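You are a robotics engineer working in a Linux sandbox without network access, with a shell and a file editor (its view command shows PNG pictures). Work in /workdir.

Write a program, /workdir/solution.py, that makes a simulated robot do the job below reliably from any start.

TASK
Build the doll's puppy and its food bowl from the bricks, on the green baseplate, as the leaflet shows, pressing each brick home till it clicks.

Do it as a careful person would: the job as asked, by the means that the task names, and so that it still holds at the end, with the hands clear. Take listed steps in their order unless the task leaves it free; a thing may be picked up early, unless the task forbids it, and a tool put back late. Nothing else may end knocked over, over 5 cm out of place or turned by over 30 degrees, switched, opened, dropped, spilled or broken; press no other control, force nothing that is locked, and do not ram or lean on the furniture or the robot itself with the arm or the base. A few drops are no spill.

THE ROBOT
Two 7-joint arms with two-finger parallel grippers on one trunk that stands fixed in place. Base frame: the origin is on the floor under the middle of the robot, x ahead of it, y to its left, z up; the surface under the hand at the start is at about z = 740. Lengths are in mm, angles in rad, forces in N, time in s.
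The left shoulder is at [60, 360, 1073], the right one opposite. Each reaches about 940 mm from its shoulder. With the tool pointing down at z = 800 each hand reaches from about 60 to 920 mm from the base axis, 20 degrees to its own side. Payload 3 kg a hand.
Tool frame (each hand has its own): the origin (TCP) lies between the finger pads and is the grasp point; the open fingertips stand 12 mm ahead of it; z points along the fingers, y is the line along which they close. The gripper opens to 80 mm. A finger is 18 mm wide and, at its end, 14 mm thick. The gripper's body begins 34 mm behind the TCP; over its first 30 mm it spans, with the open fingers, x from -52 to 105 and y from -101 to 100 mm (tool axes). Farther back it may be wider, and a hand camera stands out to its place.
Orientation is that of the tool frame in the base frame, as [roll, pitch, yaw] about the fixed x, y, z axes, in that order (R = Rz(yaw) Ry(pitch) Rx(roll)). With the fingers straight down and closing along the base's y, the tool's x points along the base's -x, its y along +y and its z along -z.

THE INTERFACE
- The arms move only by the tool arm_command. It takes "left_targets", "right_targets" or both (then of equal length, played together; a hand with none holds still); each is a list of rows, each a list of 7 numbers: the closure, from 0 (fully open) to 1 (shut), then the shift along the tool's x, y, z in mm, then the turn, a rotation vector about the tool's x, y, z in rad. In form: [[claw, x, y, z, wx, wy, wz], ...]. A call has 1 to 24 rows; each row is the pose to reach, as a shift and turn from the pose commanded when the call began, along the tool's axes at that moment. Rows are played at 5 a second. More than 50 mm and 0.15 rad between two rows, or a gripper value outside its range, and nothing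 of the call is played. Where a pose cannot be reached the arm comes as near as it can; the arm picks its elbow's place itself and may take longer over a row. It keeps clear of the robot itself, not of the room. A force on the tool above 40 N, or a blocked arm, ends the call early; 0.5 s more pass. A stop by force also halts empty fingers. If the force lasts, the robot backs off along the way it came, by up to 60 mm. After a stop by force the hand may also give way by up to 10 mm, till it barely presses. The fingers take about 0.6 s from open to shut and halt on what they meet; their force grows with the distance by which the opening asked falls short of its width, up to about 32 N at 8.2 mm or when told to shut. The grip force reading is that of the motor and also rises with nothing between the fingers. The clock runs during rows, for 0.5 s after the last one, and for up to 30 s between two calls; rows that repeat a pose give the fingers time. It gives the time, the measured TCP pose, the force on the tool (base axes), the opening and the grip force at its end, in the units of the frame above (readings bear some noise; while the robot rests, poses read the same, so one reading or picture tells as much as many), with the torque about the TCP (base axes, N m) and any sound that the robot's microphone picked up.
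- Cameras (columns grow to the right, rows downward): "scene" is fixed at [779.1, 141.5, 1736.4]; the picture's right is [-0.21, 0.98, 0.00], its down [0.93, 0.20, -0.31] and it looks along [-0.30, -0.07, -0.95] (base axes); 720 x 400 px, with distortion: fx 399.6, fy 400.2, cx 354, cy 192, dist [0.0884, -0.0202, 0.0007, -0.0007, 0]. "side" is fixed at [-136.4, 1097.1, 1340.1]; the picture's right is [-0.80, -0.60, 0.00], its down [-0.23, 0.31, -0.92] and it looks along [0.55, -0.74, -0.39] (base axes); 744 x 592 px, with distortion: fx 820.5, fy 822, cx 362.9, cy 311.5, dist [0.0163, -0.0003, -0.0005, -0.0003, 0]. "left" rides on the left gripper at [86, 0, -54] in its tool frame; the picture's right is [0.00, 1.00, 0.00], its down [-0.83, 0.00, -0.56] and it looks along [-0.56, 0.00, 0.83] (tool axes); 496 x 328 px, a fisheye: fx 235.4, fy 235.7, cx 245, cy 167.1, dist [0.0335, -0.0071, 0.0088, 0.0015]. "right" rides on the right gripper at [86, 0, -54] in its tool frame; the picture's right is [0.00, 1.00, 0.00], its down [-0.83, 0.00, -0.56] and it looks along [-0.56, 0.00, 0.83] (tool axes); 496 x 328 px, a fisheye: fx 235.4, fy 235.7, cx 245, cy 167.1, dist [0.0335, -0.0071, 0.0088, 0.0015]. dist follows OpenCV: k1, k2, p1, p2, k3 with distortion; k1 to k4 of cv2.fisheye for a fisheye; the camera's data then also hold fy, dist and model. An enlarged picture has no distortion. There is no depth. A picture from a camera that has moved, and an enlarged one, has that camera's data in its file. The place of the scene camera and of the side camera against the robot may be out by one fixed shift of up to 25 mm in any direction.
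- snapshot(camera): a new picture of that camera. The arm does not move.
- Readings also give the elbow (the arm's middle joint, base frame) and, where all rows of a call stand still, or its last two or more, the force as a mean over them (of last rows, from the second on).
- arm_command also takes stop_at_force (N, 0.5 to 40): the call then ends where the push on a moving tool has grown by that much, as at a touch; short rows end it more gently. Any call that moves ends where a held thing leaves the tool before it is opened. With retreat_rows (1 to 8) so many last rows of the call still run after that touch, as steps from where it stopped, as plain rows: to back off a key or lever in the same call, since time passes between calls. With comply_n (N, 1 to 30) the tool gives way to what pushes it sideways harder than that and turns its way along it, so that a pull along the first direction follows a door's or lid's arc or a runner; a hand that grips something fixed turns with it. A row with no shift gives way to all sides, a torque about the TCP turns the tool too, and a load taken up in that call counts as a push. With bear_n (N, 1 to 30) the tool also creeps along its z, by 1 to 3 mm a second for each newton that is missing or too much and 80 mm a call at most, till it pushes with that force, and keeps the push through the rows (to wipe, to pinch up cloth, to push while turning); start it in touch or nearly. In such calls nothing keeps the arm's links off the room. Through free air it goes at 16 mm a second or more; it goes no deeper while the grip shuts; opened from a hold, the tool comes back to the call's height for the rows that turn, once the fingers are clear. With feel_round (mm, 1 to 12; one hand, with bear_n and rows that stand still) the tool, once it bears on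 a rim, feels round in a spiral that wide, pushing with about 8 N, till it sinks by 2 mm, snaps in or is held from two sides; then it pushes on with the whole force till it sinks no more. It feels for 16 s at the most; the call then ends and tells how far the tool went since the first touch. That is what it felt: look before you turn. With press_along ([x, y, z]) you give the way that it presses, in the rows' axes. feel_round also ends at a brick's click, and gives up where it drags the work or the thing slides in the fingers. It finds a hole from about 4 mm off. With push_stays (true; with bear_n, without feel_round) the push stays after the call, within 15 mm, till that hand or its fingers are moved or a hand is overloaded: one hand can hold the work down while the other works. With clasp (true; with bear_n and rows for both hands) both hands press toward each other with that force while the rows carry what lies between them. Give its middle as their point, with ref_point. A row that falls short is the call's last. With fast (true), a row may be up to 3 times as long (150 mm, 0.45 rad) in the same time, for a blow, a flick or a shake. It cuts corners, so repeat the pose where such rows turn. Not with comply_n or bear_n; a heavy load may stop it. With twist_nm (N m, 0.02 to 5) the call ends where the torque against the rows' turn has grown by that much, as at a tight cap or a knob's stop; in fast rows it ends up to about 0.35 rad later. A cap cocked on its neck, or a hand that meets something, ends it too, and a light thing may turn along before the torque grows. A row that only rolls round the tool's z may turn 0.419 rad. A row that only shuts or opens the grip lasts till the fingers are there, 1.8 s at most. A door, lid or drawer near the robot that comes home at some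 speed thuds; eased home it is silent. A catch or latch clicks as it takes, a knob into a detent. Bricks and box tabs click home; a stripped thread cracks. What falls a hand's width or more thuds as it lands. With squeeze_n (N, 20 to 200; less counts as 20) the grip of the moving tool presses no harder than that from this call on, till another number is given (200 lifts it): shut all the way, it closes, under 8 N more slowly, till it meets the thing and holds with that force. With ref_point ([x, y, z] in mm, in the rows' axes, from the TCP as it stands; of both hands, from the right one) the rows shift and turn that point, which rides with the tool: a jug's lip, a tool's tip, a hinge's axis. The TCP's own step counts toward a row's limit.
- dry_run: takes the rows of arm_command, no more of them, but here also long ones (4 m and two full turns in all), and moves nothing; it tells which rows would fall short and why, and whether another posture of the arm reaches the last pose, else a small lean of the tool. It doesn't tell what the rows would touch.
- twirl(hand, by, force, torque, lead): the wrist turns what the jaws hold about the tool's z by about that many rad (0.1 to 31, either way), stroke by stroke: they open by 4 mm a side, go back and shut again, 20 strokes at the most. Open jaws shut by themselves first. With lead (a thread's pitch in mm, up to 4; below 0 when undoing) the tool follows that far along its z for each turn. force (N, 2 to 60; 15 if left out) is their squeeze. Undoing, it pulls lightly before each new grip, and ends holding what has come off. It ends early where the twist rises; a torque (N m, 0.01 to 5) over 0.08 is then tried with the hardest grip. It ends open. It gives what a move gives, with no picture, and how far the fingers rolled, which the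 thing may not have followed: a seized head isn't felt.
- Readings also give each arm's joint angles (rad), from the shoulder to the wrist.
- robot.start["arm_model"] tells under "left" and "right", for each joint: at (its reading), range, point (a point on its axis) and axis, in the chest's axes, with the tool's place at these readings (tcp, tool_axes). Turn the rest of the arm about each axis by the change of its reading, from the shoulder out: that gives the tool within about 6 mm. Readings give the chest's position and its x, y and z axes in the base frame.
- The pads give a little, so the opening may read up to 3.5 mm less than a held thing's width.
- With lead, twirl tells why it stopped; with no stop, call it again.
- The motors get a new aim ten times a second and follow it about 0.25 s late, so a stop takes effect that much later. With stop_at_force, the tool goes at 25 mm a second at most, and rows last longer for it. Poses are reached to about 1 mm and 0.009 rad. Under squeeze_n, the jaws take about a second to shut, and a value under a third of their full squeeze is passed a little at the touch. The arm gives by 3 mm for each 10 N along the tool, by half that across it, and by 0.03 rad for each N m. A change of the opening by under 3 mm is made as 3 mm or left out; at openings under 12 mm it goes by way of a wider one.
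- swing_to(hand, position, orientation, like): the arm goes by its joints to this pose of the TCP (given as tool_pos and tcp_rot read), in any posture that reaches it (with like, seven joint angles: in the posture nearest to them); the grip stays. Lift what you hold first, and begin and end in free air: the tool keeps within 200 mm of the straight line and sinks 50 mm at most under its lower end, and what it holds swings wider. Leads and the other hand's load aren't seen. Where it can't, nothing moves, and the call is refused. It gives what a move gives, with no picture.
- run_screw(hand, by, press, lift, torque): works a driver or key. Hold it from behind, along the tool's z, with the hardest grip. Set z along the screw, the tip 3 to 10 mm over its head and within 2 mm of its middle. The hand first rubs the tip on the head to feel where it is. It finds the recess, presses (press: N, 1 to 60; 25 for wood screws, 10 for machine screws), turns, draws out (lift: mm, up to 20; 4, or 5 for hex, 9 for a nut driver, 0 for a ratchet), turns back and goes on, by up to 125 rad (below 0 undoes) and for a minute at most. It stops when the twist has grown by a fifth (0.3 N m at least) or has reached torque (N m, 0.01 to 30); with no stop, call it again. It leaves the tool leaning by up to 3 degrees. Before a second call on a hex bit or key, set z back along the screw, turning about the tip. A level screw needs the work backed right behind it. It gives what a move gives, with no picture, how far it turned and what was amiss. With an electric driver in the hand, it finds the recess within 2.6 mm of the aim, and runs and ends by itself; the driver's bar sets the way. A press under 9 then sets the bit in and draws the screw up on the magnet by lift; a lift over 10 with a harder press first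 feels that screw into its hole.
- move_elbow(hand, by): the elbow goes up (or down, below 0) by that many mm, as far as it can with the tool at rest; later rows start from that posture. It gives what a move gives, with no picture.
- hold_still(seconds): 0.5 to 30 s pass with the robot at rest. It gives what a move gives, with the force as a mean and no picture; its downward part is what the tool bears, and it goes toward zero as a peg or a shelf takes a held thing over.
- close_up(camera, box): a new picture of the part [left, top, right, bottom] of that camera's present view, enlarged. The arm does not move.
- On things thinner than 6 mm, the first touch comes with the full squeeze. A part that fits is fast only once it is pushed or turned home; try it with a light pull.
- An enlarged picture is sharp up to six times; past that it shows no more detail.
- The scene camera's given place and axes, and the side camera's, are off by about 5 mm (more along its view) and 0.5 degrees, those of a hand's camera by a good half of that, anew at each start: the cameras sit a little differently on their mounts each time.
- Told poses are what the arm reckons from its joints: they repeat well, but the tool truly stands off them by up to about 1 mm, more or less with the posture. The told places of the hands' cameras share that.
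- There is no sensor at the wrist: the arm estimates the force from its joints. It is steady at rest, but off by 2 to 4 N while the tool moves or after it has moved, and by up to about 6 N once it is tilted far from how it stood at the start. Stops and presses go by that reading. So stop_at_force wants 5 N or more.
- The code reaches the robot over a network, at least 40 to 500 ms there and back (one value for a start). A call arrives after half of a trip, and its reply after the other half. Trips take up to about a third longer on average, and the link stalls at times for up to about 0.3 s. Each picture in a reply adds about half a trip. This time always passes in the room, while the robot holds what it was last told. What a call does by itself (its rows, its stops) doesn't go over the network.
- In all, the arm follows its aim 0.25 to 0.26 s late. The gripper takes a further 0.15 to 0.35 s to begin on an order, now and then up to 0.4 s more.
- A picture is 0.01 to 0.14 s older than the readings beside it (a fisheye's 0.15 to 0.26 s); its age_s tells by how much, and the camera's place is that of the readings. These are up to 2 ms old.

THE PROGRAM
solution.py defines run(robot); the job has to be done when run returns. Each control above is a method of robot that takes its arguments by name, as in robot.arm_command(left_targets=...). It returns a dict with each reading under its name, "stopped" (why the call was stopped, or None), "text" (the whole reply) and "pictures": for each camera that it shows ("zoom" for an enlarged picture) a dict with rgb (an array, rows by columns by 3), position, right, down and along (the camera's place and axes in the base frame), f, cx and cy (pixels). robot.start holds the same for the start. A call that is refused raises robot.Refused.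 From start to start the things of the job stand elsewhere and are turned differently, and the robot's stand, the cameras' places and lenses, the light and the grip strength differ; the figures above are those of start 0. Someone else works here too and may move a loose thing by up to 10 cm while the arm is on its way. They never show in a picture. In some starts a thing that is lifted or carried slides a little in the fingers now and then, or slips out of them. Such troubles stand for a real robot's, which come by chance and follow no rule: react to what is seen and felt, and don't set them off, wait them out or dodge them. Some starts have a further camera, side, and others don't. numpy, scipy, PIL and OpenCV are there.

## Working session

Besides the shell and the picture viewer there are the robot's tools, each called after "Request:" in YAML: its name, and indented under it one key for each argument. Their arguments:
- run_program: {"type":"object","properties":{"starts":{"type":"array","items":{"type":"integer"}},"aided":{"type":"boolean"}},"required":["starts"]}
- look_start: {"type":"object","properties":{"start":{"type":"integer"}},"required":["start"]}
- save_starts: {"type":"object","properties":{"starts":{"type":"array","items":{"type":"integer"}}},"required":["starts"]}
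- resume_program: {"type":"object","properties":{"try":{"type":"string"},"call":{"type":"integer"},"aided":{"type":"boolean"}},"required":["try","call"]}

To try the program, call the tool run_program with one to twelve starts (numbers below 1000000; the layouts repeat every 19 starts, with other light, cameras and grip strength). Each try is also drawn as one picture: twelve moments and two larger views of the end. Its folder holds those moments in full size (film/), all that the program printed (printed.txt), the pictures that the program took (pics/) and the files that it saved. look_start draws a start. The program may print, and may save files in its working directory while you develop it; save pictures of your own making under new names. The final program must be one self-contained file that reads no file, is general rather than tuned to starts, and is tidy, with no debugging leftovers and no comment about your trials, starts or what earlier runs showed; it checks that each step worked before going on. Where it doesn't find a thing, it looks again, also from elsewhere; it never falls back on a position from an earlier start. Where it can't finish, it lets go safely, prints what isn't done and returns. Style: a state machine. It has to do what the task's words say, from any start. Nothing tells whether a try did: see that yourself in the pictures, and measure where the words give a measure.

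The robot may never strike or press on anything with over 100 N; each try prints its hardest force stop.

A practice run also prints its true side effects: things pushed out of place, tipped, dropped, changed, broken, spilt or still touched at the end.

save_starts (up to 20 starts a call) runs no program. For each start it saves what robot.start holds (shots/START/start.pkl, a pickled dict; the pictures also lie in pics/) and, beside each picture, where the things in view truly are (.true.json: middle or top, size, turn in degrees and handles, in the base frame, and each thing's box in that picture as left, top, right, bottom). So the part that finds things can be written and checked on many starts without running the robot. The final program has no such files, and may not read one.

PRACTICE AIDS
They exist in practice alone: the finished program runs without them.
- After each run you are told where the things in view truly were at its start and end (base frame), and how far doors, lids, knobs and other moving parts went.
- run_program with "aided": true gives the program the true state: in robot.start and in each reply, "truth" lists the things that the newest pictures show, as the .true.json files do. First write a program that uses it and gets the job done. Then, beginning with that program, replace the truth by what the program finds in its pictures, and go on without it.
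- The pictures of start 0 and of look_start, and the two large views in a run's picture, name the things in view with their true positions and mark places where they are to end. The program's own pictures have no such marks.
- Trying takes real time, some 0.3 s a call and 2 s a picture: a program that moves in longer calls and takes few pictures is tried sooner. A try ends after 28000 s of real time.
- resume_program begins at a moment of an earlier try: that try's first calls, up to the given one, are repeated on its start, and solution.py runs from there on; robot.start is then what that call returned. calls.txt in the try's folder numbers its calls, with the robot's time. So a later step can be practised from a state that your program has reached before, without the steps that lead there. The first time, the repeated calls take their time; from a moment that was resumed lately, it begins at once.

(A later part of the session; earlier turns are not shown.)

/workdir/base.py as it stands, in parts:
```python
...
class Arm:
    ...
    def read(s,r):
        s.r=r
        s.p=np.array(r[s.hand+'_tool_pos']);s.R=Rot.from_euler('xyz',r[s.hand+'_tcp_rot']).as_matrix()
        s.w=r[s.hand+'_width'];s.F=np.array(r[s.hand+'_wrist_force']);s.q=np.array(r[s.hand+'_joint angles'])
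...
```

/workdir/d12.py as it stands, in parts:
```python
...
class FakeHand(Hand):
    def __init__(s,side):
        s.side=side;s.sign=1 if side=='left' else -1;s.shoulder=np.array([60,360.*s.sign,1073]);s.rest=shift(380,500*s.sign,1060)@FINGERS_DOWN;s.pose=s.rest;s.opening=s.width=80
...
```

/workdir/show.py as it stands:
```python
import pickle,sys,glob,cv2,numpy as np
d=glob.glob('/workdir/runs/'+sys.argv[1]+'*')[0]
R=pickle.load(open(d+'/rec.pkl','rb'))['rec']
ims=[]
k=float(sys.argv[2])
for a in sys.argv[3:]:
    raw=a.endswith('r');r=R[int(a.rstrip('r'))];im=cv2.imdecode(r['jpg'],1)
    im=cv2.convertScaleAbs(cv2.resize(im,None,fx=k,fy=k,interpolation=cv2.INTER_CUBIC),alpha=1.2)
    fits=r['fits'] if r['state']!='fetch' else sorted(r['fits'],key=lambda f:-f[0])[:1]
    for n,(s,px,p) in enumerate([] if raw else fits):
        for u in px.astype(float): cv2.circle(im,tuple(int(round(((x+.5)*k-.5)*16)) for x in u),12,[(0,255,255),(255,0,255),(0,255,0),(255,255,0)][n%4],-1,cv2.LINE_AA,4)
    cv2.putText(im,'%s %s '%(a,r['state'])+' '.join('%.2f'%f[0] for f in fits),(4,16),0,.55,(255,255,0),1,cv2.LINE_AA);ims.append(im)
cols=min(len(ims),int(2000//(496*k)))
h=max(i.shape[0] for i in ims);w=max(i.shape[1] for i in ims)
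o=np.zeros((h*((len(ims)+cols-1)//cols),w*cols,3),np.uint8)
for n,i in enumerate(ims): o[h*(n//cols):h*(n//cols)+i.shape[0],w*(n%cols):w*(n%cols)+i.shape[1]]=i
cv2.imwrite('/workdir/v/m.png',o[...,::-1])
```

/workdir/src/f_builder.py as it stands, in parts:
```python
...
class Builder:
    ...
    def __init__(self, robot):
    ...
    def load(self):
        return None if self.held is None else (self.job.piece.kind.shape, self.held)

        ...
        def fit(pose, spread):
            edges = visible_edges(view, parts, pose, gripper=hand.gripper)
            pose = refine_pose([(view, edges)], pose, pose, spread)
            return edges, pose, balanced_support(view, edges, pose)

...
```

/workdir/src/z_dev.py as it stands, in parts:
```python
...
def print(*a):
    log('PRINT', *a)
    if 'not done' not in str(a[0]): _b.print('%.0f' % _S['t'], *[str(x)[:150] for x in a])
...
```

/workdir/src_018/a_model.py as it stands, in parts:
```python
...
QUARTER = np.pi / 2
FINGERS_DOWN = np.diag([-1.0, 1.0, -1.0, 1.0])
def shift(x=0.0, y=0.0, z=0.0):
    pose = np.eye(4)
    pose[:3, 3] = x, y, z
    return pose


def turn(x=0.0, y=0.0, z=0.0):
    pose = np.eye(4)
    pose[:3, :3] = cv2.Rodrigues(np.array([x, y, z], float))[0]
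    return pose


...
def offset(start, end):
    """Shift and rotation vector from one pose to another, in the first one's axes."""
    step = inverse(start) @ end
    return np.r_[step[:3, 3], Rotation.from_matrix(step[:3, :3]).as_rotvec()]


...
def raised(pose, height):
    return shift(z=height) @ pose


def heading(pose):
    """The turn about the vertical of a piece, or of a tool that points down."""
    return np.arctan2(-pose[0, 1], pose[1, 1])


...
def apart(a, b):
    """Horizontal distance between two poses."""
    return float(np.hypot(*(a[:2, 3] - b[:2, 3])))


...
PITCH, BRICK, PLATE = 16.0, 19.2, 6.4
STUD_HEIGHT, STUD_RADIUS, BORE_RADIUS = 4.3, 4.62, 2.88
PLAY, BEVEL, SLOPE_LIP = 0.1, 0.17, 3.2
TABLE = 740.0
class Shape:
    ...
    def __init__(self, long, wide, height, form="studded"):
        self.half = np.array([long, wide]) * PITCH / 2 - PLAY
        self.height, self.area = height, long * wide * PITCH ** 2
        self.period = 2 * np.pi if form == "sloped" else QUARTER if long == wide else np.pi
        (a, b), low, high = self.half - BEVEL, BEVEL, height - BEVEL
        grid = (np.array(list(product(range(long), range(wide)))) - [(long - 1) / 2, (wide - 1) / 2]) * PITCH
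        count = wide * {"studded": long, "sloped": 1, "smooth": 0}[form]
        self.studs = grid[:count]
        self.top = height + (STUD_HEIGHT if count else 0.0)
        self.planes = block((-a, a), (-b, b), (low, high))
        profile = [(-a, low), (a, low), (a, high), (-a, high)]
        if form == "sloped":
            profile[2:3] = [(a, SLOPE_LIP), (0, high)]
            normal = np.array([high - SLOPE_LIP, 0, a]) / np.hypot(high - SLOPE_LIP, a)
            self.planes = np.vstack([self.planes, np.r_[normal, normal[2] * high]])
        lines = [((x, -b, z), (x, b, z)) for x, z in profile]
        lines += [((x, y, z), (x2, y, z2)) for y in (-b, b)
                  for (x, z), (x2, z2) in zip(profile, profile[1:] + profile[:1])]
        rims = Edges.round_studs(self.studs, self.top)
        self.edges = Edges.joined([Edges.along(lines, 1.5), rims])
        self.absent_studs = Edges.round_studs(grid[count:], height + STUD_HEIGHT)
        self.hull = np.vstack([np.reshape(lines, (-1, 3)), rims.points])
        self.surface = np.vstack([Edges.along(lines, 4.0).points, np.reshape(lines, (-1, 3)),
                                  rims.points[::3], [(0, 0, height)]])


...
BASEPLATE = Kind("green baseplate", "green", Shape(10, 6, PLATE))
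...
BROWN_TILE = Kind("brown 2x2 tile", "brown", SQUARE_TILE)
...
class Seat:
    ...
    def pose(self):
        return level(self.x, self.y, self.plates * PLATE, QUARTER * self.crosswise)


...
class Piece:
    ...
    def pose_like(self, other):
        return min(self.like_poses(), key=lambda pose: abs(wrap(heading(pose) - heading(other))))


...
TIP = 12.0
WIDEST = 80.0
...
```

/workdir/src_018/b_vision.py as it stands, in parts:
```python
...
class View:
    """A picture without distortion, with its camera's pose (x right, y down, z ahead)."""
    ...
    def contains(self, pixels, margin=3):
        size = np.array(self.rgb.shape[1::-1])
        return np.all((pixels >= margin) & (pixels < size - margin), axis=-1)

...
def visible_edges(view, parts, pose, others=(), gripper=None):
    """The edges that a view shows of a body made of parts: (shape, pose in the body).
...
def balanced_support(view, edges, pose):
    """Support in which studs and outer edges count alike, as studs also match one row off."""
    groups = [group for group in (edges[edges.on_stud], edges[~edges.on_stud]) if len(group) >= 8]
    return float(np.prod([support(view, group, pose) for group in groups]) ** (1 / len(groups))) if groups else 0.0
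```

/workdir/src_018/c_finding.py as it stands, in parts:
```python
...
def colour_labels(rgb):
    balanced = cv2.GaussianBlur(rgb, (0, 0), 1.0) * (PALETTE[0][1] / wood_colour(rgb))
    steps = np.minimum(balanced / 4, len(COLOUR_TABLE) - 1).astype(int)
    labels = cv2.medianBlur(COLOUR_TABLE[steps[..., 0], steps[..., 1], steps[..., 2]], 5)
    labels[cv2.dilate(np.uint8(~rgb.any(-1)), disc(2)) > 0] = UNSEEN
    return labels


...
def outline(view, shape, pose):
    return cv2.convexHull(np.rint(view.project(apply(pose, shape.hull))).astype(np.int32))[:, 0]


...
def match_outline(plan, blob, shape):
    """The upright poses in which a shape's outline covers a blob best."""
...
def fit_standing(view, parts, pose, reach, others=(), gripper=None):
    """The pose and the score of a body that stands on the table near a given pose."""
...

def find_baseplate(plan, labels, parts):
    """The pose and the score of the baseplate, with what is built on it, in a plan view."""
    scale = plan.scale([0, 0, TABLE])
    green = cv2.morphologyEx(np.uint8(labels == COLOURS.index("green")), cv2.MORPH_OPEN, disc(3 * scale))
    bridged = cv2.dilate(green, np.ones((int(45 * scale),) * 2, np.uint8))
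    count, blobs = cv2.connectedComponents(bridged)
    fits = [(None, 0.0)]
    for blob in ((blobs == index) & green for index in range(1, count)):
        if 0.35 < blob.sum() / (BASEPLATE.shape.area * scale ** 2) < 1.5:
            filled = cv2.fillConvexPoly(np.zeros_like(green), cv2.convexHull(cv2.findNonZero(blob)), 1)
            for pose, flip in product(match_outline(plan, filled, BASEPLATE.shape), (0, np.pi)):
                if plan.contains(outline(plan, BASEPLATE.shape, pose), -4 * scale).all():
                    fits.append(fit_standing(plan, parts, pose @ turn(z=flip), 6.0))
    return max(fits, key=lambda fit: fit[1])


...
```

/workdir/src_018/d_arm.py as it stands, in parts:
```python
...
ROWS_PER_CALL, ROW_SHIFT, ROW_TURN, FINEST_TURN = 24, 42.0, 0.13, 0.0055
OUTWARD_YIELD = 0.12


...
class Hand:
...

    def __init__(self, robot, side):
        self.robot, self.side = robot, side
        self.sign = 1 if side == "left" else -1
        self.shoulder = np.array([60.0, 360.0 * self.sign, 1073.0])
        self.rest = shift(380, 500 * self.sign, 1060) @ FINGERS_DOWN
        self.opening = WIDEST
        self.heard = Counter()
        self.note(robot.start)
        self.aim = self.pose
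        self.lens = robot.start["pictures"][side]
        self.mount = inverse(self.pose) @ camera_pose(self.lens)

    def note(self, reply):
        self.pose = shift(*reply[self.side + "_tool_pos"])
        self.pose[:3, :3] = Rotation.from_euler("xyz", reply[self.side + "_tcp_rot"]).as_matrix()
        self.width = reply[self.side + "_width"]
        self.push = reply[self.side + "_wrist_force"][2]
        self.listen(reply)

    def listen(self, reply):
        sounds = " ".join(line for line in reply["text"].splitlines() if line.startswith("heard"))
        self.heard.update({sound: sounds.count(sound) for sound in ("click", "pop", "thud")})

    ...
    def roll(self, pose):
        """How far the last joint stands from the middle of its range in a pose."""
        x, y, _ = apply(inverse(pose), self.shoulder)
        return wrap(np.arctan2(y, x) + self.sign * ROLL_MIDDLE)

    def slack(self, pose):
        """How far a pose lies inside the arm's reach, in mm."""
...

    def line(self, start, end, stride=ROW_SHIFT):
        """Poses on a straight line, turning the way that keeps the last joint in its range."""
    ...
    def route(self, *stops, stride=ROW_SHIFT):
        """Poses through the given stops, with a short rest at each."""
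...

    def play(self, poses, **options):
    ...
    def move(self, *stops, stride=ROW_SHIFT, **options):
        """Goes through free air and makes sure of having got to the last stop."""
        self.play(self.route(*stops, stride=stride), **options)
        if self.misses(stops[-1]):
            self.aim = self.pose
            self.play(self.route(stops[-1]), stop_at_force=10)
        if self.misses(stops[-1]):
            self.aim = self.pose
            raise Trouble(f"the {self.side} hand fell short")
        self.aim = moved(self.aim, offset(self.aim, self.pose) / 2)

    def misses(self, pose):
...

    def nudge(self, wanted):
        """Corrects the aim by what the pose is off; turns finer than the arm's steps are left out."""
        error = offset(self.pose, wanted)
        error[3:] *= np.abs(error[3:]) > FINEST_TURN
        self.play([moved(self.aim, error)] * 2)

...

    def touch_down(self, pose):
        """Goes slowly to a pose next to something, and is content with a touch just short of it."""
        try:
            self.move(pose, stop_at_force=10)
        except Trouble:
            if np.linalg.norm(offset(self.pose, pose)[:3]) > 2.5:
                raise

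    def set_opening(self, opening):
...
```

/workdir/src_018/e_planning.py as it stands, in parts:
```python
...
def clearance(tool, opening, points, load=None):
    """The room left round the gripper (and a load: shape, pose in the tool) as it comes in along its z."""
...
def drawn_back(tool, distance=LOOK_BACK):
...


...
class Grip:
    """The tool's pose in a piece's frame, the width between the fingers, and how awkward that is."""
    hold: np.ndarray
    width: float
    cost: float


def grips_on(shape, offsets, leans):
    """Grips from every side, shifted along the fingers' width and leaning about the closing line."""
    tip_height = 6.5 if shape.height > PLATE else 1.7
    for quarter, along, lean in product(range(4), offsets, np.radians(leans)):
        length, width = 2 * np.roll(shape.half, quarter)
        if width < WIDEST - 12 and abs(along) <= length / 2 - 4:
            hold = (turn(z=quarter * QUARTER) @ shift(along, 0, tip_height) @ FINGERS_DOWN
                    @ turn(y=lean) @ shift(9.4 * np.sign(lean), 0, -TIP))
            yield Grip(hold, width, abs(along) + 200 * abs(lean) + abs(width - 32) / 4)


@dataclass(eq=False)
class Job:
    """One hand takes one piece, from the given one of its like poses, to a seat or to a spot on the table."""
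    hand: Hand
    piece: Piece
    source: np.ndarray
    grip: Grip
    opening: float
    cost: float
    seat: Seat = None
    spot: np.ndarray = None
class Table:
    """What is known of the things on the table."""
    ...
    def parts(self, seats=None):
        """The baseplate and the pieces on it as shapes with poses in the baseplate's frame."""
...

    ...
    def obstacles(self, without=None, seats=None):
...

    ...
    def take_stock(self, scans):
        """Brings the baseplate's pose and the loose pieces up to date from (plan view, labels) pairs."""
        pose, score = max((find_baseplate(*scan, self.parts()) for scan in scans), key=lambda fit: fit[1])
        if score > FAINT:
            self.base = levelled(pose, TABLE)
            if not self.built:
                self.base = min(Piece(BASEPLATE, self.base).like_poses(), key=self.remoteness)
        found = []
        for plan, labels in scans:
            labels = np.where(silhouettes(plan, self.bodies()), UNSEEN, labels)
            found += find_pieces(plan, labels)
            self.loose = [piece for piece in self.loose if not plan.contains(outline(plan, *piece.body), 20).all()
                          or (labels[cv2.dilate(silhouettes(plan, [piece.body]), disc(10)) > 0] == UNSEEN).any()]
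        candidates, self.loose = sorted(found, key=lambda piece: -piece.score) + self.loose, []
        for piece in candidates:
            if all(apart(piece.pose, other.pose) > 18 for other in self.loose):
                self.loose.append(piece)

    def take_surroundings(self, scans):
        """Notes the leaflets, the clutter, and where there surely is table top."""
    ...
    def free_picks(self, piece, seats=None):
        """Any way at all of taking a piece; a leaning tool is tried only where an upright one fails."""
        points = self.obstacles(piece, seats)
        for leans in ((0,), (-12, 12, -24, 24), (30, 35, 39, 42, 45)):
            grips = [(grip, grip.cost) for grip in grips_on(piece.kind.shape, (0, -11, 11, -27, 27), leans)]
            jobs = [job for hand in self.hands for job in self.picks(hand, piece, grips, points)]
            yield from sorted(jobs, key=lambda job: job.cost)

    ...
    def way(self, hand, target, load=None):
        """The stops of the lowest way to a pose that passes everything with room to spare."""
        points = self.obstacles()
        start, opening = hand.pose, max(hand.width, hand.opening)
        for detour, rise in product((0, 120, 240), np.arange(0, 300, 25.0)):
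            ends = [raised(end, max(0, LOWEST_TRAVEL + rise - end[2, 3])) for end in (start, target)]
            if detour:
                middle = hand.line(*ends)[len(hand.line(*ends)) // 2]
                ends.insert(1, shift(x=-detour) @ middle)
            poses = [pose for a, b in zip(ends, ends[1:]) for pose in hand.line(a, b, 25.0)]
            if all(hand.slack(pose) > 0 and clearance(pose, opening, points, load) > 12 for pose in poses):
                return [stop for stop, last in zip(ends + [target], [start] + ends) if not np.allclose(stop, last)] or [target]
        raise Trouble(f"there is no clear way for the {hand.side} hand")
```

View /workdir/v/m.png

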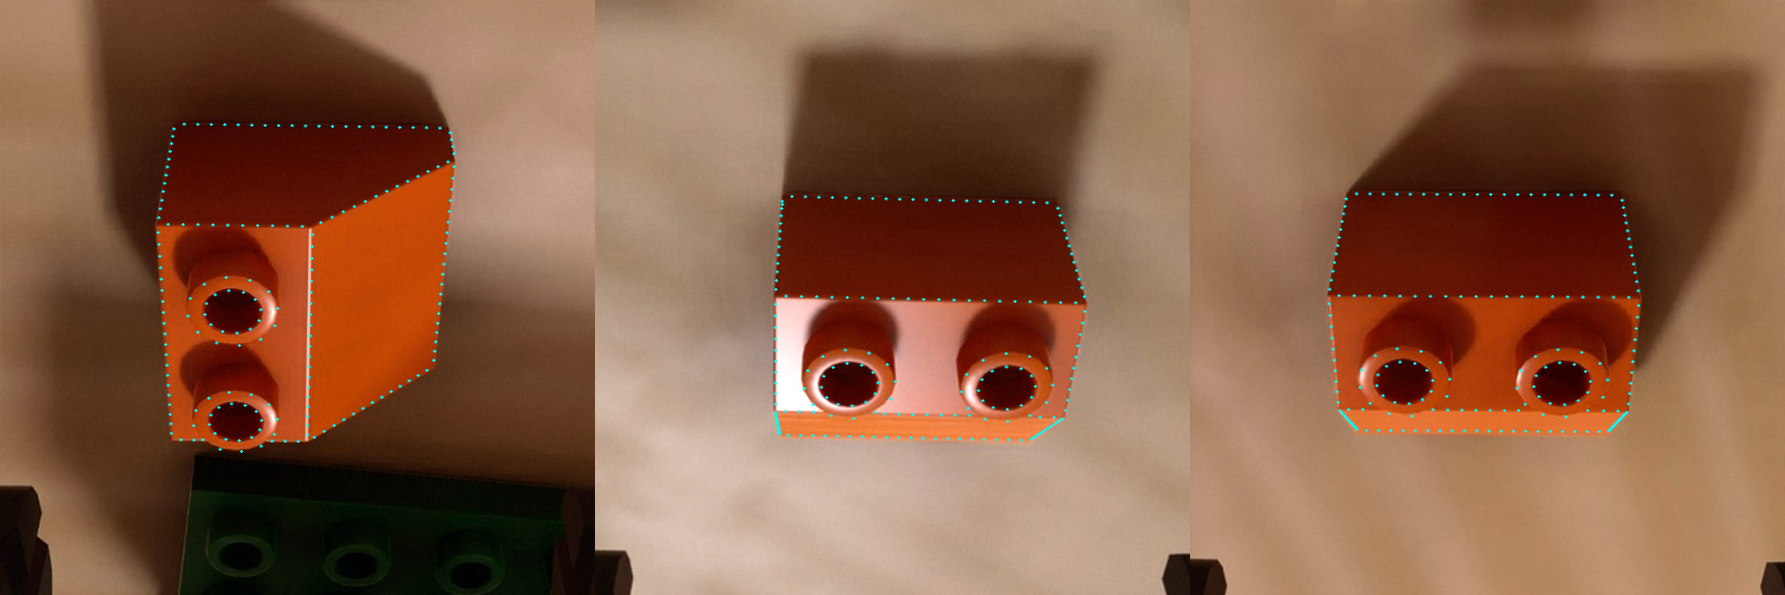

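```bash
cd /workdir; sed -i 's/^PLAY, BEVEL, SLOPE_LIP = 0.1, 0.17, 3.2/PLAY, BEVEL, SLOPE_LIP = 0.1, 0.17, 7.1/' src/a_model.py; python3 d12.py 18; cat > d14.py <<'E'
from d12 import *
P=pickle.load(open('/tmp/plans.pkl','rb'))
sc=[View(*o[3:7]) for o in P if o[0]==18];scans=[(v,colour_labels(v.rgb)) for v in sc]
T=Table([FakeHand('left'),FakeHand('right')]);T.take_stock(scans);T.take_surroundings(scans)
p=[p for p in T.loose if p.kind is BROWN_TILE][0];print(p.pose[:2,3],np.degrees(heading(p.pose)));h=T.hands[0];pts=T.obstacles(p)
for lean in (30,35,39,42,45,47):
  for g in grips_on(p.kind.shape,(0,-11,11),(lean,)):
    tool=p.pose@g.hold
    if h.slack(tool)>-25: print(lean,'head %.0f'%np.degrees(heading(tool)),tool[:3,3],'slack %.1f %.1f'%(h.slack(tool),h.slack(drawn_back(tool))),[round(clearance(tool,g.width+s,pts),1) for s in (15,8)],round(clearance(tool,g.width+8,pts[:1]*0),1))
E
python3 d14.py
```

```text
missing [] 20 leaflet 1891 clutter 748 [691.5  88.2]
STUCK brown 2x2 tile
l0:c49/g4 r1:c45/g0 l2:c44/g0 r3:c44/g0 l4:c87/g0 l RELAY yellow 2x2 tile:c136/g53 l5:c52/g4 l6:c46/g0 l7:c43/g0 r8:c47/g0
[937.1  334.08] 11.247962778743158
30 head -169 [939.2  334.49 756.79] slack -5.5 20.0 [-13.4, -13.4] 30.0
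30 head -169 [949.99 336.64 756.79] slack -15.8 9.5 [-19.4, -19.4] 30.0
30 head -169 [928.42 332.35 756.79] slack 4.9 30.4 [-6.1, -5.9] 30.0
35 head -169 [937.91 334.23 756.92] slack 2.3 30.7 [-8.5, -8.5] 30.0
35 head -169 [948.69 336.38 756.92] slack -7.9 20.3 [-16.6, -16.6] 30.0
35 head -169 [927.12 332.09 756.92] slack 12.6 41.0 [-5.6, -3.9] 30.0
39 head -169 [936.86 334.03 756.94] slack 7.2 37.6 [-7.6, -7.6] 30.0
39 head -169 [947.65 336.17 756.94] slack -3.0 27.3 [-13.5, -13.5] 30.0
39 head -169 [926.07 331.88 756.94] slack 17.4 47.9 [-5.6, -3.9] 30.0
42 head -169 [936.08 333.87 756.91] slack 10.0 41.8 [-6.5, -6.5] 30.0
42 head -169 [946.87 336.02 756.91] slack -0.2 31.5 [-12.8, -12.8] 30.0
42 head -169 [925.29 331.73 756.91] slack 20.2 52.0 [-5.6, -3.9] 30.0
45 head -169 [935.3  333.72 756.83] slack 12.1 45.1 [-6.2, -5.9] 30.0
45 head -169 [946.09 335.86 756.83] slack 1.9 34.9 [-11.9, -11.9] 30.0
45 head -169 [924.51 331.57 756.83] slack 22.2 55.3 [-5.6, -3.9] 30.0
47 head -169 [934.78 333.61 756.76] slack 13.1 46.9 [-5.3, -5.5] 30.0
47 head -169 [945.57 335.76 756.76] slack 2.9 36.7 [-11.2, -11.2] 30.0
47 head -169 [924.   331.47 756.76] slack 23.2 57.1 [-5.6, -3.9] 30.0
```

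View /workdir/v/m.png

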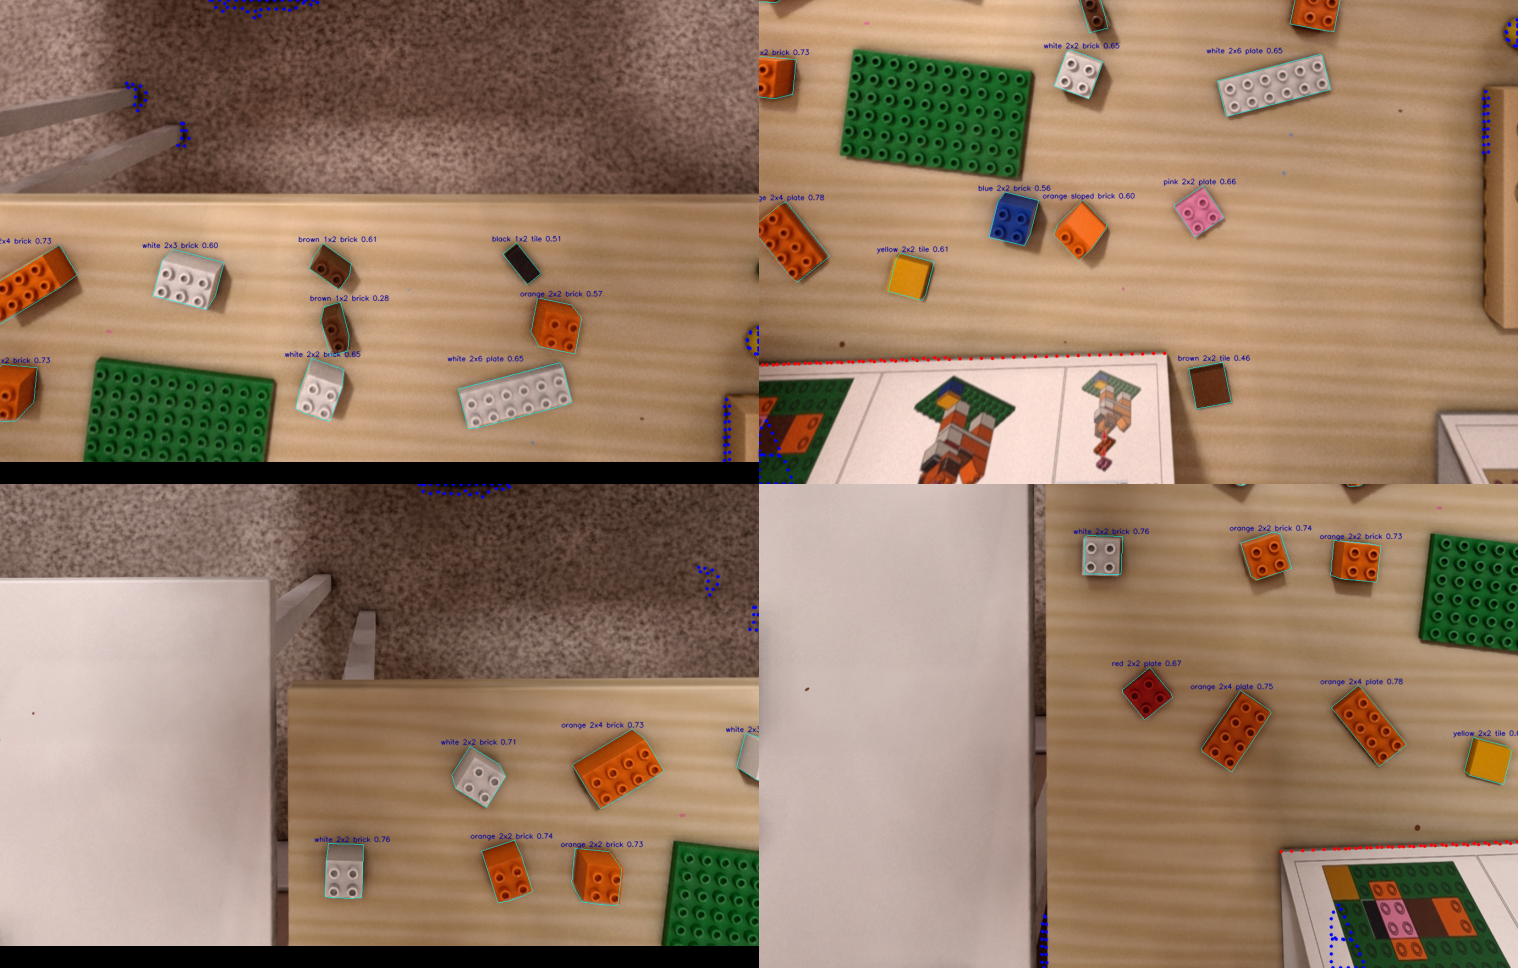

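```bash
cd /workdir
grep -n -B5 "PRINT" runs/01[89]*/log.txt | grep -B5 "not between\|did not close" | cut -c6-170; grep -h PRINT runs/01[89]*/log.txt | grep -v "not done" | cut -c14-75 | sed 's/[0-9]\+/N/g' | sort | uniq -c | sort -rn
```

```text
019_start13/log.txt-894- 799.9    cmd r 17  [380.9, -499.8, 1059.1] F [1.6, 0.6, 0.1] w 70.8
019_start13/log.txt-895- 804.6    cmd l 17  [821.8, 315.8, 791.5] F [-1.1, 1.1, -0.7] w 47.1
019_start13/log.txt-896- 804.6    seen pic 235 pink 2x2 plate 0.82 [822.2 316.6 740.0 | 3.9] expected [822.8 315.6 740.0 | 4.0]
019_start13/log.txt-897- 805.8    cmd l 2  [821.8, 316.2, 777.2] F [-1.4, -0.5, -2.4] w 47.1
019_start13/log.txt-898- 807.5    cmd l 2 {'stop_at_force': 10} [821.9, 316.2, 753.9] F [-0.3, -0.7, 0.2] w 47.1
019_start13/log.txt:899: 807.5 PRINT fetch: the pink 2x2 plate is not between the fingers
      4 recover: the right hand fell short
      3 fetch: the left hand fell short
      3 approach: the left hand was stopped in row N (left hand): the
      2 recover: the left hand fell short
      2 fetch: the brown NxN tile is not where it was
      2 approach: the right hand fell short
      2 approach: the left hand was stopped in row N (left hand): the 
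      1 set_down: the left hand was stopped in row N (left hand): the 
      1 set_down: the left hand was stopped in row N (left hand): the
      1 set_down: the left hand fell short
      1 press: the puppy is not where it was pic N:N.N N:N.N
      1 no orange sloped brick can be found and taken
      1 fetch: the yellow NxN tile is not where it was
      1 fetch: the white NxN plate is not where it was
      1 fetch: the pink NxN plate is not between the fingers
      1 fetch: the orange NxN brick is not where it was
      1 fetch: the left hand was stopped in row N (left hand): the for
      1 approach: the right hand was stopped in row N (right hand): t
      1 align: the right hand was stopped in row N (right hand): the f
```

```bash
cd /workdir; python3 show.py 019_start13 0.9 235 236 236r; grep -B8 -A3 "press: the puppy" runs/01[89]*/log.txt | cut -c6-230; grep -B3 "not where it was" runs/01[89]*/log.txt | grep "seen pic" | cut -c6-170
```

```text
019_start14/log.txt- 232.7    SUNK 2.5 [ 0.02 -0.46  3.13 -2.53 -0.89  2.67] clicks 0 F 1.0 gap 3.1 
019_start14/log.txt- 232.7    sight err [-0.15 -0.48  3.09 -2.55  0.14  3.22] held [ 0.07  0.38  0.09 -4.57 -0.67 -0.71] gap 3.2 seat [ 0.12  0.08  0.11 -0.44  0.29 -0.25] pic 93:0.86 93:0.35
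019_start14/log.txt- 234.1    cmd r 4  [507.7, -3.2, 778.3] F [-1.5, 0.9, 0.5] w 30.8
019_start14/log.txt- 234.1    SUNK 4.0 [-0.04 -0.57 -1.01 -2.55  0.14  3.22] clicks 0 F 0.5 gap -1.0 
019_start14/log.txt- 235.5    cmd r 4  [507.1, -3.8, 774.0] F [0.1, 0.0, 0.2] w 30.8
019_start14/log.txt- 235.5    SUNK 4.0 [-0.61 -1.2  -5.31 -2.55  0.14  3.22] clicks 0 F 0.2 gap -4.9 
019_start14/log.txt- 236.4    cmd r 2  [507.2, -3.8, 774.1] F [0.3, -0.2, 0.1] w 30.8
019_start14/log.txt- 236.4    SUNK 0.0 [-0.51 -1.19 -5.21 -2.55  0.14  3.22] clicks 0 F 0.1 gap -4.9 
019_start14/log.txt: 236.4 PRINT press: the puppy is not where it was pic 94:0.87 94:0.25
019_start14/log.txt- 236.4 RECOVER (real 455 call 228)
019_start14/log.txt- 238.5    cmd r 2  [507.3, -3.3, 808.9] F [0.2, 0.3, 0.5] w 30.8
019_start14/log.txt- 243.9    cmd r 24  [412.1, 83.5, 1010.6] F [-1.1, 1.8, 0.4] w 30.8
019_start14/log.txt- 200.6    seen pic 81 yellow 2x2 tile 0.14 [453.9 -74.0 740.0 | 20.4] expected [450.3 -72.7 740.0 | 19.8]
019_start2/log.txt- 272.9    seen pic 88 white 2x6 plate 0.08 [721.1 307.7 740.0 | 62.1] expected [717.2 307.8 740.0 | 62.6]
019_start5/log.txt- 449.2    seen pic 126 brown 2x2 tile 0.11 [452.9 163.6 740.0 | 9.0] expected [445.2 168.8 740.0 | 15.8]
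019_start6/log.txt- 298.0    seen pic 101 orange 2x4 brick 0.14 [685.1 -40.3 740.0 | -156.7] expected [685.7 -35.2 740.0 | 114.7]
019_start9/log.txt- 410.1    seen pic 118 brown 1x2 brick 0.17 [541.4 500.3 740.0 | 101.8] expected [539.4 492.9 740.0 | 6.9]
```

View /workdir/v/m.png

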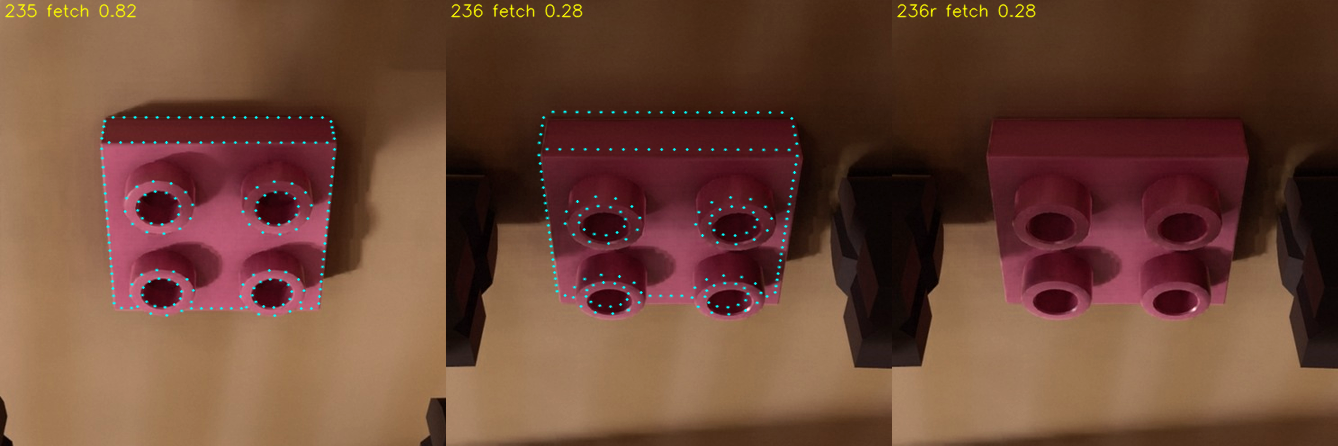

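```bash
cd /workdir; cat > st2.py <<'E'
import sys,re,glob,collections,numpy as np,pickle
S=collections.defaultdict(list)
for f in [f for a in sys.argv[1:] for f in glob.glob(f'runs/{a}_*/rec.pkl')]:
    for r in pickle.load(open(f,'rb'))['rec']:
        s=[x[0] for x in r['fits']];tag=(f.split('/')[1],r['n'],r['seat'])
        if not s: continue
        if r['state']=='approach' and len(s) in (1,5) and r['n']: S['base'].append((s[0],tag))
        elif r['state'] in('approach','align','press') and len(s)>1: S['seat'].append((s[-1],tag));S['load'].append((max(s[:-1]),tag))
        elif r['state']=='verify': S['vseat'].append((s[0],tag));S['vpiece'].append((s[-1],tag))
        elif r['state']=='fetch': S['near' if r['held'] is None and abs(r['tool'][2,3]-755)<8 else 'far'].append((max(s),tag))
for k,v in S.items():
    v.sort(key=lambda x:x[0]);print(k,len(v),np.percentile([x[0] for x in v],[1,5,50]).round(2),*['%.2f %s/%d/%s'%(s,t[0][1:].replace('_start','.'),*t[1:]) for s,t in v[:8]],sep='  ')
E
python3 st2.py 018 019
```

```text
far  331  [0.17 0.75 0.85]  0.08 19.2/88/6  0.11 19.5/126/9  0.14 19.6/101/7  0.17 19.14/81/5  0.17 19.9/118/9  0.68 19.6/152/None  0.69 18.1/155/11  0.70 19.9/143/None
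near  326  [0.36 0.6  0.76]  0.28 19.13/236/19  0.32 19.14/168/12  0.33 19.10/290/16  0.34 19.8/149/11  0.42 19.8/208/16  0.44 19.14/49/2  0.49 19.8/159/12  0.50 19.8/99/None
base  304  [0.55 0.58 0.69]  0.53 19.10/291/16  0.54 19.10/301/17  0.55 19.5/183/14  0.55 19.7/222/18  0.55 19.10/184/8  0.55 19.7/166/13  0.56 19.10/224/12  0.56 19.7/136/10
seat  1911  [0.57 0.61 0.74]  0.25 19.14/94/5  0.35 19.14/93/5  0.36 19.14/92/5  0.39 19.14/89/5  0.43 19.14/90/5  0.43 19.14/91/5  0.43 19.12/107/7  0.46 19.15/100/6
load  1911  [0.5  0.61 0.74]  0.41 19.10/220/11  0.42 19.7/152/11  0.43 19.9/205/16  0.43 19.9/206/16  0.44 19.9/204/16  0.46 19.8/215/16  0.46 18.3/145/11  0.46 19.9/116/8
vseat  302  [0.63 0.67 0.76]  0.59 19.11/217/18  0.60 18.0/223/18  0.63 19.7/229/18  0.63 19.7/110/7  0.64 19.7/173/13  0.64 18.0/177/14  0.64 19.6/184/13  0.64 19.11/167/13
vpiece  302  [0.64 0.69 0.8 ]  0.59 19.2/182/11  0.63 18.1/164/11  0.63 18.3/126/9  0.64 18.4/173/11  0.64 19.5/160/11  0.67 18.1/214/16  0.67 19.6/145/10  0.67 19.15/156/11
```

```bash
cd /workdir; cp -r src src_019; python3 - <<'E'
import re
def sub(path, old, new, count=1):
    s=open(path).read(); assert s.count(old)>=1, (path, old); assert count!=1 or s.count(old)==1, (path, old, s.count(old))
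    open(path,'w').write(s.replace(old,new))

# ---- model
sub('src/a_model.py','''        self.height, self.area = height, long * wide * PITCH ** 2
''','''        self.height, self.area, self.sloped = height, long * wide * PITCH ** 2, form == "sloped"
''')
sub('src/a_model.py','2 * np.pi if form == "sloped" else','2 * np.pi if self.sloped else')
sub('src/a_model.py','''        if form == "sloped":
''','''        if self.sloped:
''')

# ---- finding
sub('src/c_finding.py','''def find_baseplate(plan, labels, parts):
    """The pose and the score of the baseplate, with what is built on it, in a plan view."""
''','''def best_row(view, parts, pose, others=(), gripper=None):
    """The best supported one of a baseplate's pose and the poses a stud's pitch off it."""
    poses = [pose @ shift(PITCH * x, PITCH * y) for x, y in ((0, 0), (1, 0), (-1, 0), (0, 1), (0, -1))]
    return max(poses, key=lambda at: balanced_support(view, visible_edges(view, parts, at, others, gripper), at))


def find_baseplate(plan, labels, parts, former):
    """The pose and the score of the baseplate, with what is built on it, in a plan view."""
''')
sub('src/c_finding.py','''    fits = [(None, 0.0)]
    for blob in ((blobs == index) & green for index in range(1, count)):
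        if 0.35 < blob.sum() / (BASEPLATE.shape.area * scale ** 2) < 1.5:
            filled = cv2.fillConvexPoly(np.zeros_like(green), cv2.convexHull(cv2.findNonZero(blob)), 1)
            for pose, flip in product(match_outline(plan, filled, BASEPLATE.shape), (0, np.pi)):
                if plan.contains(outline(plan, BASEPLATE.shape, pose), -4 * scale).all():
                    fits.append(fit_standing(plan, parts, pose @ turn(z=flip), 6.0))
    return max(fits, key=lambda fit: fit[1])
''','''    guesses = [] if former is None else [former]
    for blob in ((blobs == index) & green for index in range(1, count)):
        if 0.35 < blob.sum() / (BASEPLATE.shape.area * scale ** 2) < 1.5:
            filled = cv2.fillConvexPoly(np.zeros_like(green), cv2.convexHull(cv2.findNonZero(blob)), 1)
            guesses += match_outline(plan, filled, BASEPLATE.shape)

    def in_view(pose):
        return plan.contains(outline(plan, BASEPLATE.shape, pose), -4 * scale).all()

    fits = [(None, 0.0)]
    for pose in filter(in_view, guesses):
        pose = pose if former is None else Piece(BASEPLATE, pose).pose_like(former)
        for _ in range(5):
            fitted, score = fit_standing(plan, parts, pose, 8.0)
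            pose = best_row(plan, parts, fitted)
            if apart(pose, fitted) < 1:
                fits.append((pose, score * in_view(pose)))
                break
    return max(fits, key=lambda fit: fit[1])
''')

# ---- arm
sub('src/d_arm.py','''OUTWARD_YIELD = 0.12
''','''RESTING_JOINTS = [-0.41, -0.63, 0.0, 2.69, 0.0, 1.09, -0.41]
OUTWARD_YIELD = 0.12
''')
sub('src/d_arm.py','''    def __init__(self, robot, side):
        self.robot, self.side = robot, side
''','''    def __init__(self, robot, side, heard):
        self.robot, self.side, self.heard = robot, side, heard
''')
sub('src/d_arm.py','''        self.heard = Counter()
''','')
sub('src/d_arm.py','''        self.push = reply[self.side + "_wrist_force"][2]
''','''        self.push = reply[self.side + "_wrist_force"][2]
        self.elbow_drift = abs(reply[self.side + "_joint angles"][2])
''')
sub('src/d_arm.py','''for sound in ("click", "pop", "thud")})''','''for sound in ("click", "pop")})''')
sub('src/d_arm.py','''        if self.misses(stops[-1]):
            self.aim = self.pose
            self.play(self.route(stops[-1]), stop_at_force=10)
''','''        if self.misses(stops[-1]):
            self.aim = self.pose
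            self.raise_elbow()
            self.play(self.route(stops[-1]), stop_at_force=10)
''')
sub('src/d_arm.py','''    def nudge(self, wanted):''','''    def raise_elbow(self):
        """Undoes the elbow's sideways drift, which would in time run the shoulder into its stop."""
        if self.elbow_drift > 0.45:
            self.note(self.robot.move_elbow(hand=self.side, by=200))
            self.aim = self.pose

    def untwist(self):
        """Brings the resting arm back into its natural posture."""
        if self.elbow_drift > 0.5:
            angles = Rotation.from_matrix(self.rest[:3, :3]).as_euler("xyz")
            self.note(self.robot.swing_to(hand=self.side, position=self.rest[:3, 3].tolist(),
                                          orientation=angles.tolist(), like=RESTING_JOINTS))
            self.aim = self.pose

    def nudge(self, wanted):''')
sub('src/d_arm.py','''    def touch_down(self, pose):
        """Goes slowly to a pose next to something, and is content with a touch just short of it."""
        try:
            self.move(pose, stop_at_force=10)
        except Trouble:
            if np.linalg.norm(offset(self.pose, pose)[:3]) > 2.5:
                raise
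''','''    def touch_down(self, pose, short=2.5, stride=ROW_SHIFT):
        """Goes slowly to a pose next to something, and is content with a touch that far short of it."""
        try:
            self.move(pose, stride=stride, stop_at_force=9)
        except Trouble:
            if np.linalg.norm(offset(self.pose, pose)[:3]) > short:
                raise
''')

# ---- planning
sub('src/e_planning.py','''    """The tool's pose in a piece's frame, the width between the fingers, and how awkward that is."""
    hold: np.ndarray
    width: float
    cost: float


def grips_on(shape, offsets, leans):
    """Grips from every side, shifted along the fingers' width and leaning about the closing line."""
    tip_height = 6.5 if shape.height > PLATE else 1.7
    for quarter, along, lean in product(range(4), offsets, np.radians(leans)):
        length, width = 2 * np.roll(shape.half, quarter)
        if width < WIDEST - 12 and abs(along) <= length / 2 - 4:
            hold = (turn(z=quarter * QUARTER) @ shift(along, 0, tip_height) @ FINGERS_DOWN
                    @ turn(y=lean) @ shift(9.4 * np.sign(lean), 0, -TIP))
            yield Grip(hold, width, abs(along) + 200 * abs(lean) + abs(width - 32) / 4)
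''','''    """The tool's pose in a piece's frame, the width between the fingers, and how awkward that is.

    A grip that is askew to the piece's sides leaves it uncertain how the piece sits in the fingers.
    """
    hold: np.ndarray
    width: float
    cost: float
    askew: bool = False


def tip_height(shape):
    """How far over a piece's underside the fingertips end."""
    return 6.5 if shape.height > PLATE else 1.7


def grips_on(shape, offsets, leans, twists=(0,)):
    """Grips from every side, shifted along the fingers' width and leaning about the closing line."""
    quarters = range(0, 4, 2 if shape.sloped else 1)
    for quarter, along, lean, twist in product(quarters, offsets, np.radians(leans), np.radians(twists)):
        length, width = 2 * np.roll(shape.half, quarter)
        width = width / np.cos(twist) + 10 * abs(np.tan(twist))
        if width < WIDEST - 12 and abs(along) <= length / 2 - 4:
            hold = (turn(z=quarter * QUARTER) @ shift(along, 0, tip_height(shape)) @ turn(z=twist)
                    @ FINGERS_DOWN @ turn(y=lean) @ shift(9.4 * np.sign(lean), 0, -TIP))
            cost = abs(along) + 200 * abs(lean) + 100 * abs(twist) + abs(width - 32) / 4
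            yield Grip(hold, width, cost, twist != 0)
''')
sub('src/e_planning.py','''        pose, score = max((find_baseplate(*scan, self.parts()) for scan in scans), key=lambda fit: fit[1])
''','''        fits = [find_baseplate(*scan, self.parts(), self.base) for scan in scans]
        pose, score = max(fits, key=lambda fit: fit[1])
''')
sub('src/e_planning.py','''        """Any way at all of taking a piece; a leaning tool is tried only where an upright one fails."""
        points = self.obstacles(piece, seats)
        for leans in ((0,), (-12, 12, -24, 24), (30, 35, 39, 42, 45)):
            grips = [(grip, grip.cost) for grip in grips_on(piece.kind.shape, (0, -11, 11, -27, 27), leans)]
''','''        """Any way at all of taking a piece: with an upright tool, else a leaning one, else one askew."""
        points = self.obstacles(piece, seats)
        for leans, twists in (((0,), (0,)), ((-12, 12, -24, 24), (0,)), ((30, 35, 39, 42, 45), (0,)),
                              ((0, 20, 35, 40, 45), (-11, 11, -20, 20))):
            grips = grips_on(piece.kind.shape, (0, -6, 6, -11, 11, -27, 27), leans, twists)
            grips = [(grip, grip.cost) for grip in grips]
''')
sub('src/e_planning.py','''        """The stops of the lowest way to a pose that passes everything with room to spare."""
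''','''        """The stops of the lowest clear way to a pose; a load is kept low until near the end."""
''')
sub('src/e_planning.py','''            if detour:
                middle = hand.line(*ends)[len(hand.line(*ends)) // 2]
                ends.insert(1, shift(x=-detour) @ middle)
''','''            direct = hand.line(*ends, 20.0)
            if detour:
                ends.insert(1, shift(x=-detour) @ direct[len(direct) // 2])
            elif load is not None and apart(*ends) > 200:
                near = next(pose for pose in direct if apart(pose, target) < 150)
                ends.insert(1, raised(near, min(0, ends[0][2, 3] - near[2, 3])))
''')
s=open('src/f_builder.py').read()
open('src/f_builder.py','w').write(s)
E
sed -i 's/def __init__(s,side):/def __init__(s,side):/' d12.py; python3 d12.py 18 2 8 0
```

```text
missing [] 20 leaflet 1891 clutter 748 [691.39  88.42]
STUCK brown 2x2 tile
l0:c50/g4 r1:c45/g0 l2:c44/g0 r3:c44/g0 l4:c87/g0 l RELAY yellow 2x2 tile:c136/g53 l5:c52/g4 l6:c46/g0 l7:c43/g0 r8:c47/g0
missing [] 20 leaflet 2294 clutter 2012 [710.95   8.  ]
r0:c60/g0 r1:c112/g35 l2:c39/g0 r3:c40/g0 l4:c53/g0 r5:c42/g0 l6:c49/g0 r7:c44/g0 l RELAY white 2x2 brick:c161/g95 l8:c39/g0 l9:c42/g0 r10:c90/g4 l11:c120/g35 l12:c39/g0 r13:c134/g46 l14:c46/g4 r RELAY orange 2x4 plate:c230/g106 3.6s r15:c46/g0 r16:c45/g4 l17:c47/g4 r18:c41/g0 l RELAY pink 2x2 plate:c148/g84 l19:c40/g0
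missing [] 20 leaflet 2325 clutter 1612 [702.32 174.  ]
l0:c38/g0 l1:c47/g0 l2:c38/g0 l3:c38/g0 l4:c47/g0 r5:c131/g70 l6:c42/g0 r RELAY orange 2x4 brick:c114/g61 l7:c41/g0 l8:c53/g0 l9:c42/g0 r10:c137/g70 l11:c38/g0 l12:c44/g0 l13:c64/g8 l RELAY black 1x2 tile:c53/g15 l14:c45/g4 l15:c120/g35 l16:c42/g4 l17:c54/g4 l18:c57/g0 l19:c36/g0
missing [] 20 leaflet 2356 clutter 3040 [515.03  -0.63]
r0:c34/g0 1.7s r1:c35/g0 l2:c39/g0 1.6s r3:c43/g0 l4:c48/g0 r5:c45/g0 l6:c47/g0 r7:c39/g0 l8:c39/g0 l9:c42/g0 r10:c37/g0 l11:c40/g0 l12:c52/g4 l13:c42/g8 l14:c58/g4 r15:c43/g0 l16:c49/g4 l17:c75/g4 r18:c40/g0 l19:c49/g0
```

```bash
cd /workdir; cat > d14.py <<'E'
from d12 import *
P=pickle.load(open('/tmp/plans.pkl','rb'))
sc=[View(*o[3:7]) for o in P if o[0]==18];scans=[(v,colour_labels(v.rgb)) for v in sc]
T=Table([FakeHand('left'),FakeHand('right')]);T.take_stock(scans);T.take_surroundings(scans)
p=[p for p in T.loose if p.kind is BROWN_TILE][0];print(p.pose[:2,3],np.degrees(heading(p.pose)));h=T.hands[0];pts=T.obstacles(p)
L=T.leaflets;L=L[(L[:,2]<741)&(L[:,1]<400)];print(L[np.argsort(-L[:,1])[:2]])
for tw in (-11,-20,-30):
 for lean in (35,40,45):
  for g in grips_on(p.kind.shape,(0,-6,-11),(lean,),(tw,)):
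    tool=p.pose@g.hold
    if h.slack(tool)>2: print(tw,lean,'head %.0f'%np.degrees(heading(tool)),tool[:3,3],'w %.1f slack %.1f %.1f'%(g.width,h.slack(tool),h.slack(drawn_back(tool))),[round(clearance(tool,g.width+s,pts),1) for s in (15,8,4)])
E
python3 d14.py
```

```text
[937.1  334.08] 11.247962778743158
[[911.   293.5  740.  ]
 [911.28 283.73 740.  ]]
-11 35 head -180 [937.92 334.08 756.92] w 34.3 slack 3.8 32.9 [-5.7, -6.8, -5.7]
-11 40 head -180 [936.59 334.07 756.93] w 34.3 slack 9.4 41.2 [-5.6, -4.0, -4.0]
-11 40 head -180 [942.48 335.24 756.93] w 34.3 slack 3.8 35.5 [-4.5, -6.5, -4.5]
-11 45 head -180 [935.27 334.07 756.83] w 34.3 slack 12.7 46.7 [-5.6, -2.1, -1.4]
-11 45 head -180 [941.15 335.24 756.83] w 34.3 slack 7.2 41.1 [-4.6, -5.6, -4.5]
-11 45 head -180 [946.05 336.21 756.83] w 34.3 slack 2.6 36.5 [-5.4, -5.6, -3.6]
-20 35 head 171 [937.91 333.95 756.92] w 37.5 slack 3.4 31.7 [-5.7, -2.2, -1.6]
-20 40 head 171 [936.6  334.15 756.93] w 37.5 slack 9.1 26.0 [-5.7, -2.2, -0.2]
-20 40 head 171 [942.48 335.32 756.93] w 37.5 slack 3.5 25.5 [-3.7, -3.5, -3.5]
-20 45 head 171 [935.29 334.35 756.83] w 37.5 slack 12.6 17.8 [-5.6, -2.2, -0.2]
-20 45 head 171 [941.17 335.53 756.83] w 37.5 slack 7.0 17.4 [-3.7, -0.9, -0.9]
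-20 45 head 171 [946.08 336.5  756.83] w 37.5 slack 2.4 17.0 [-4.3, -4.3, -2.8]
```

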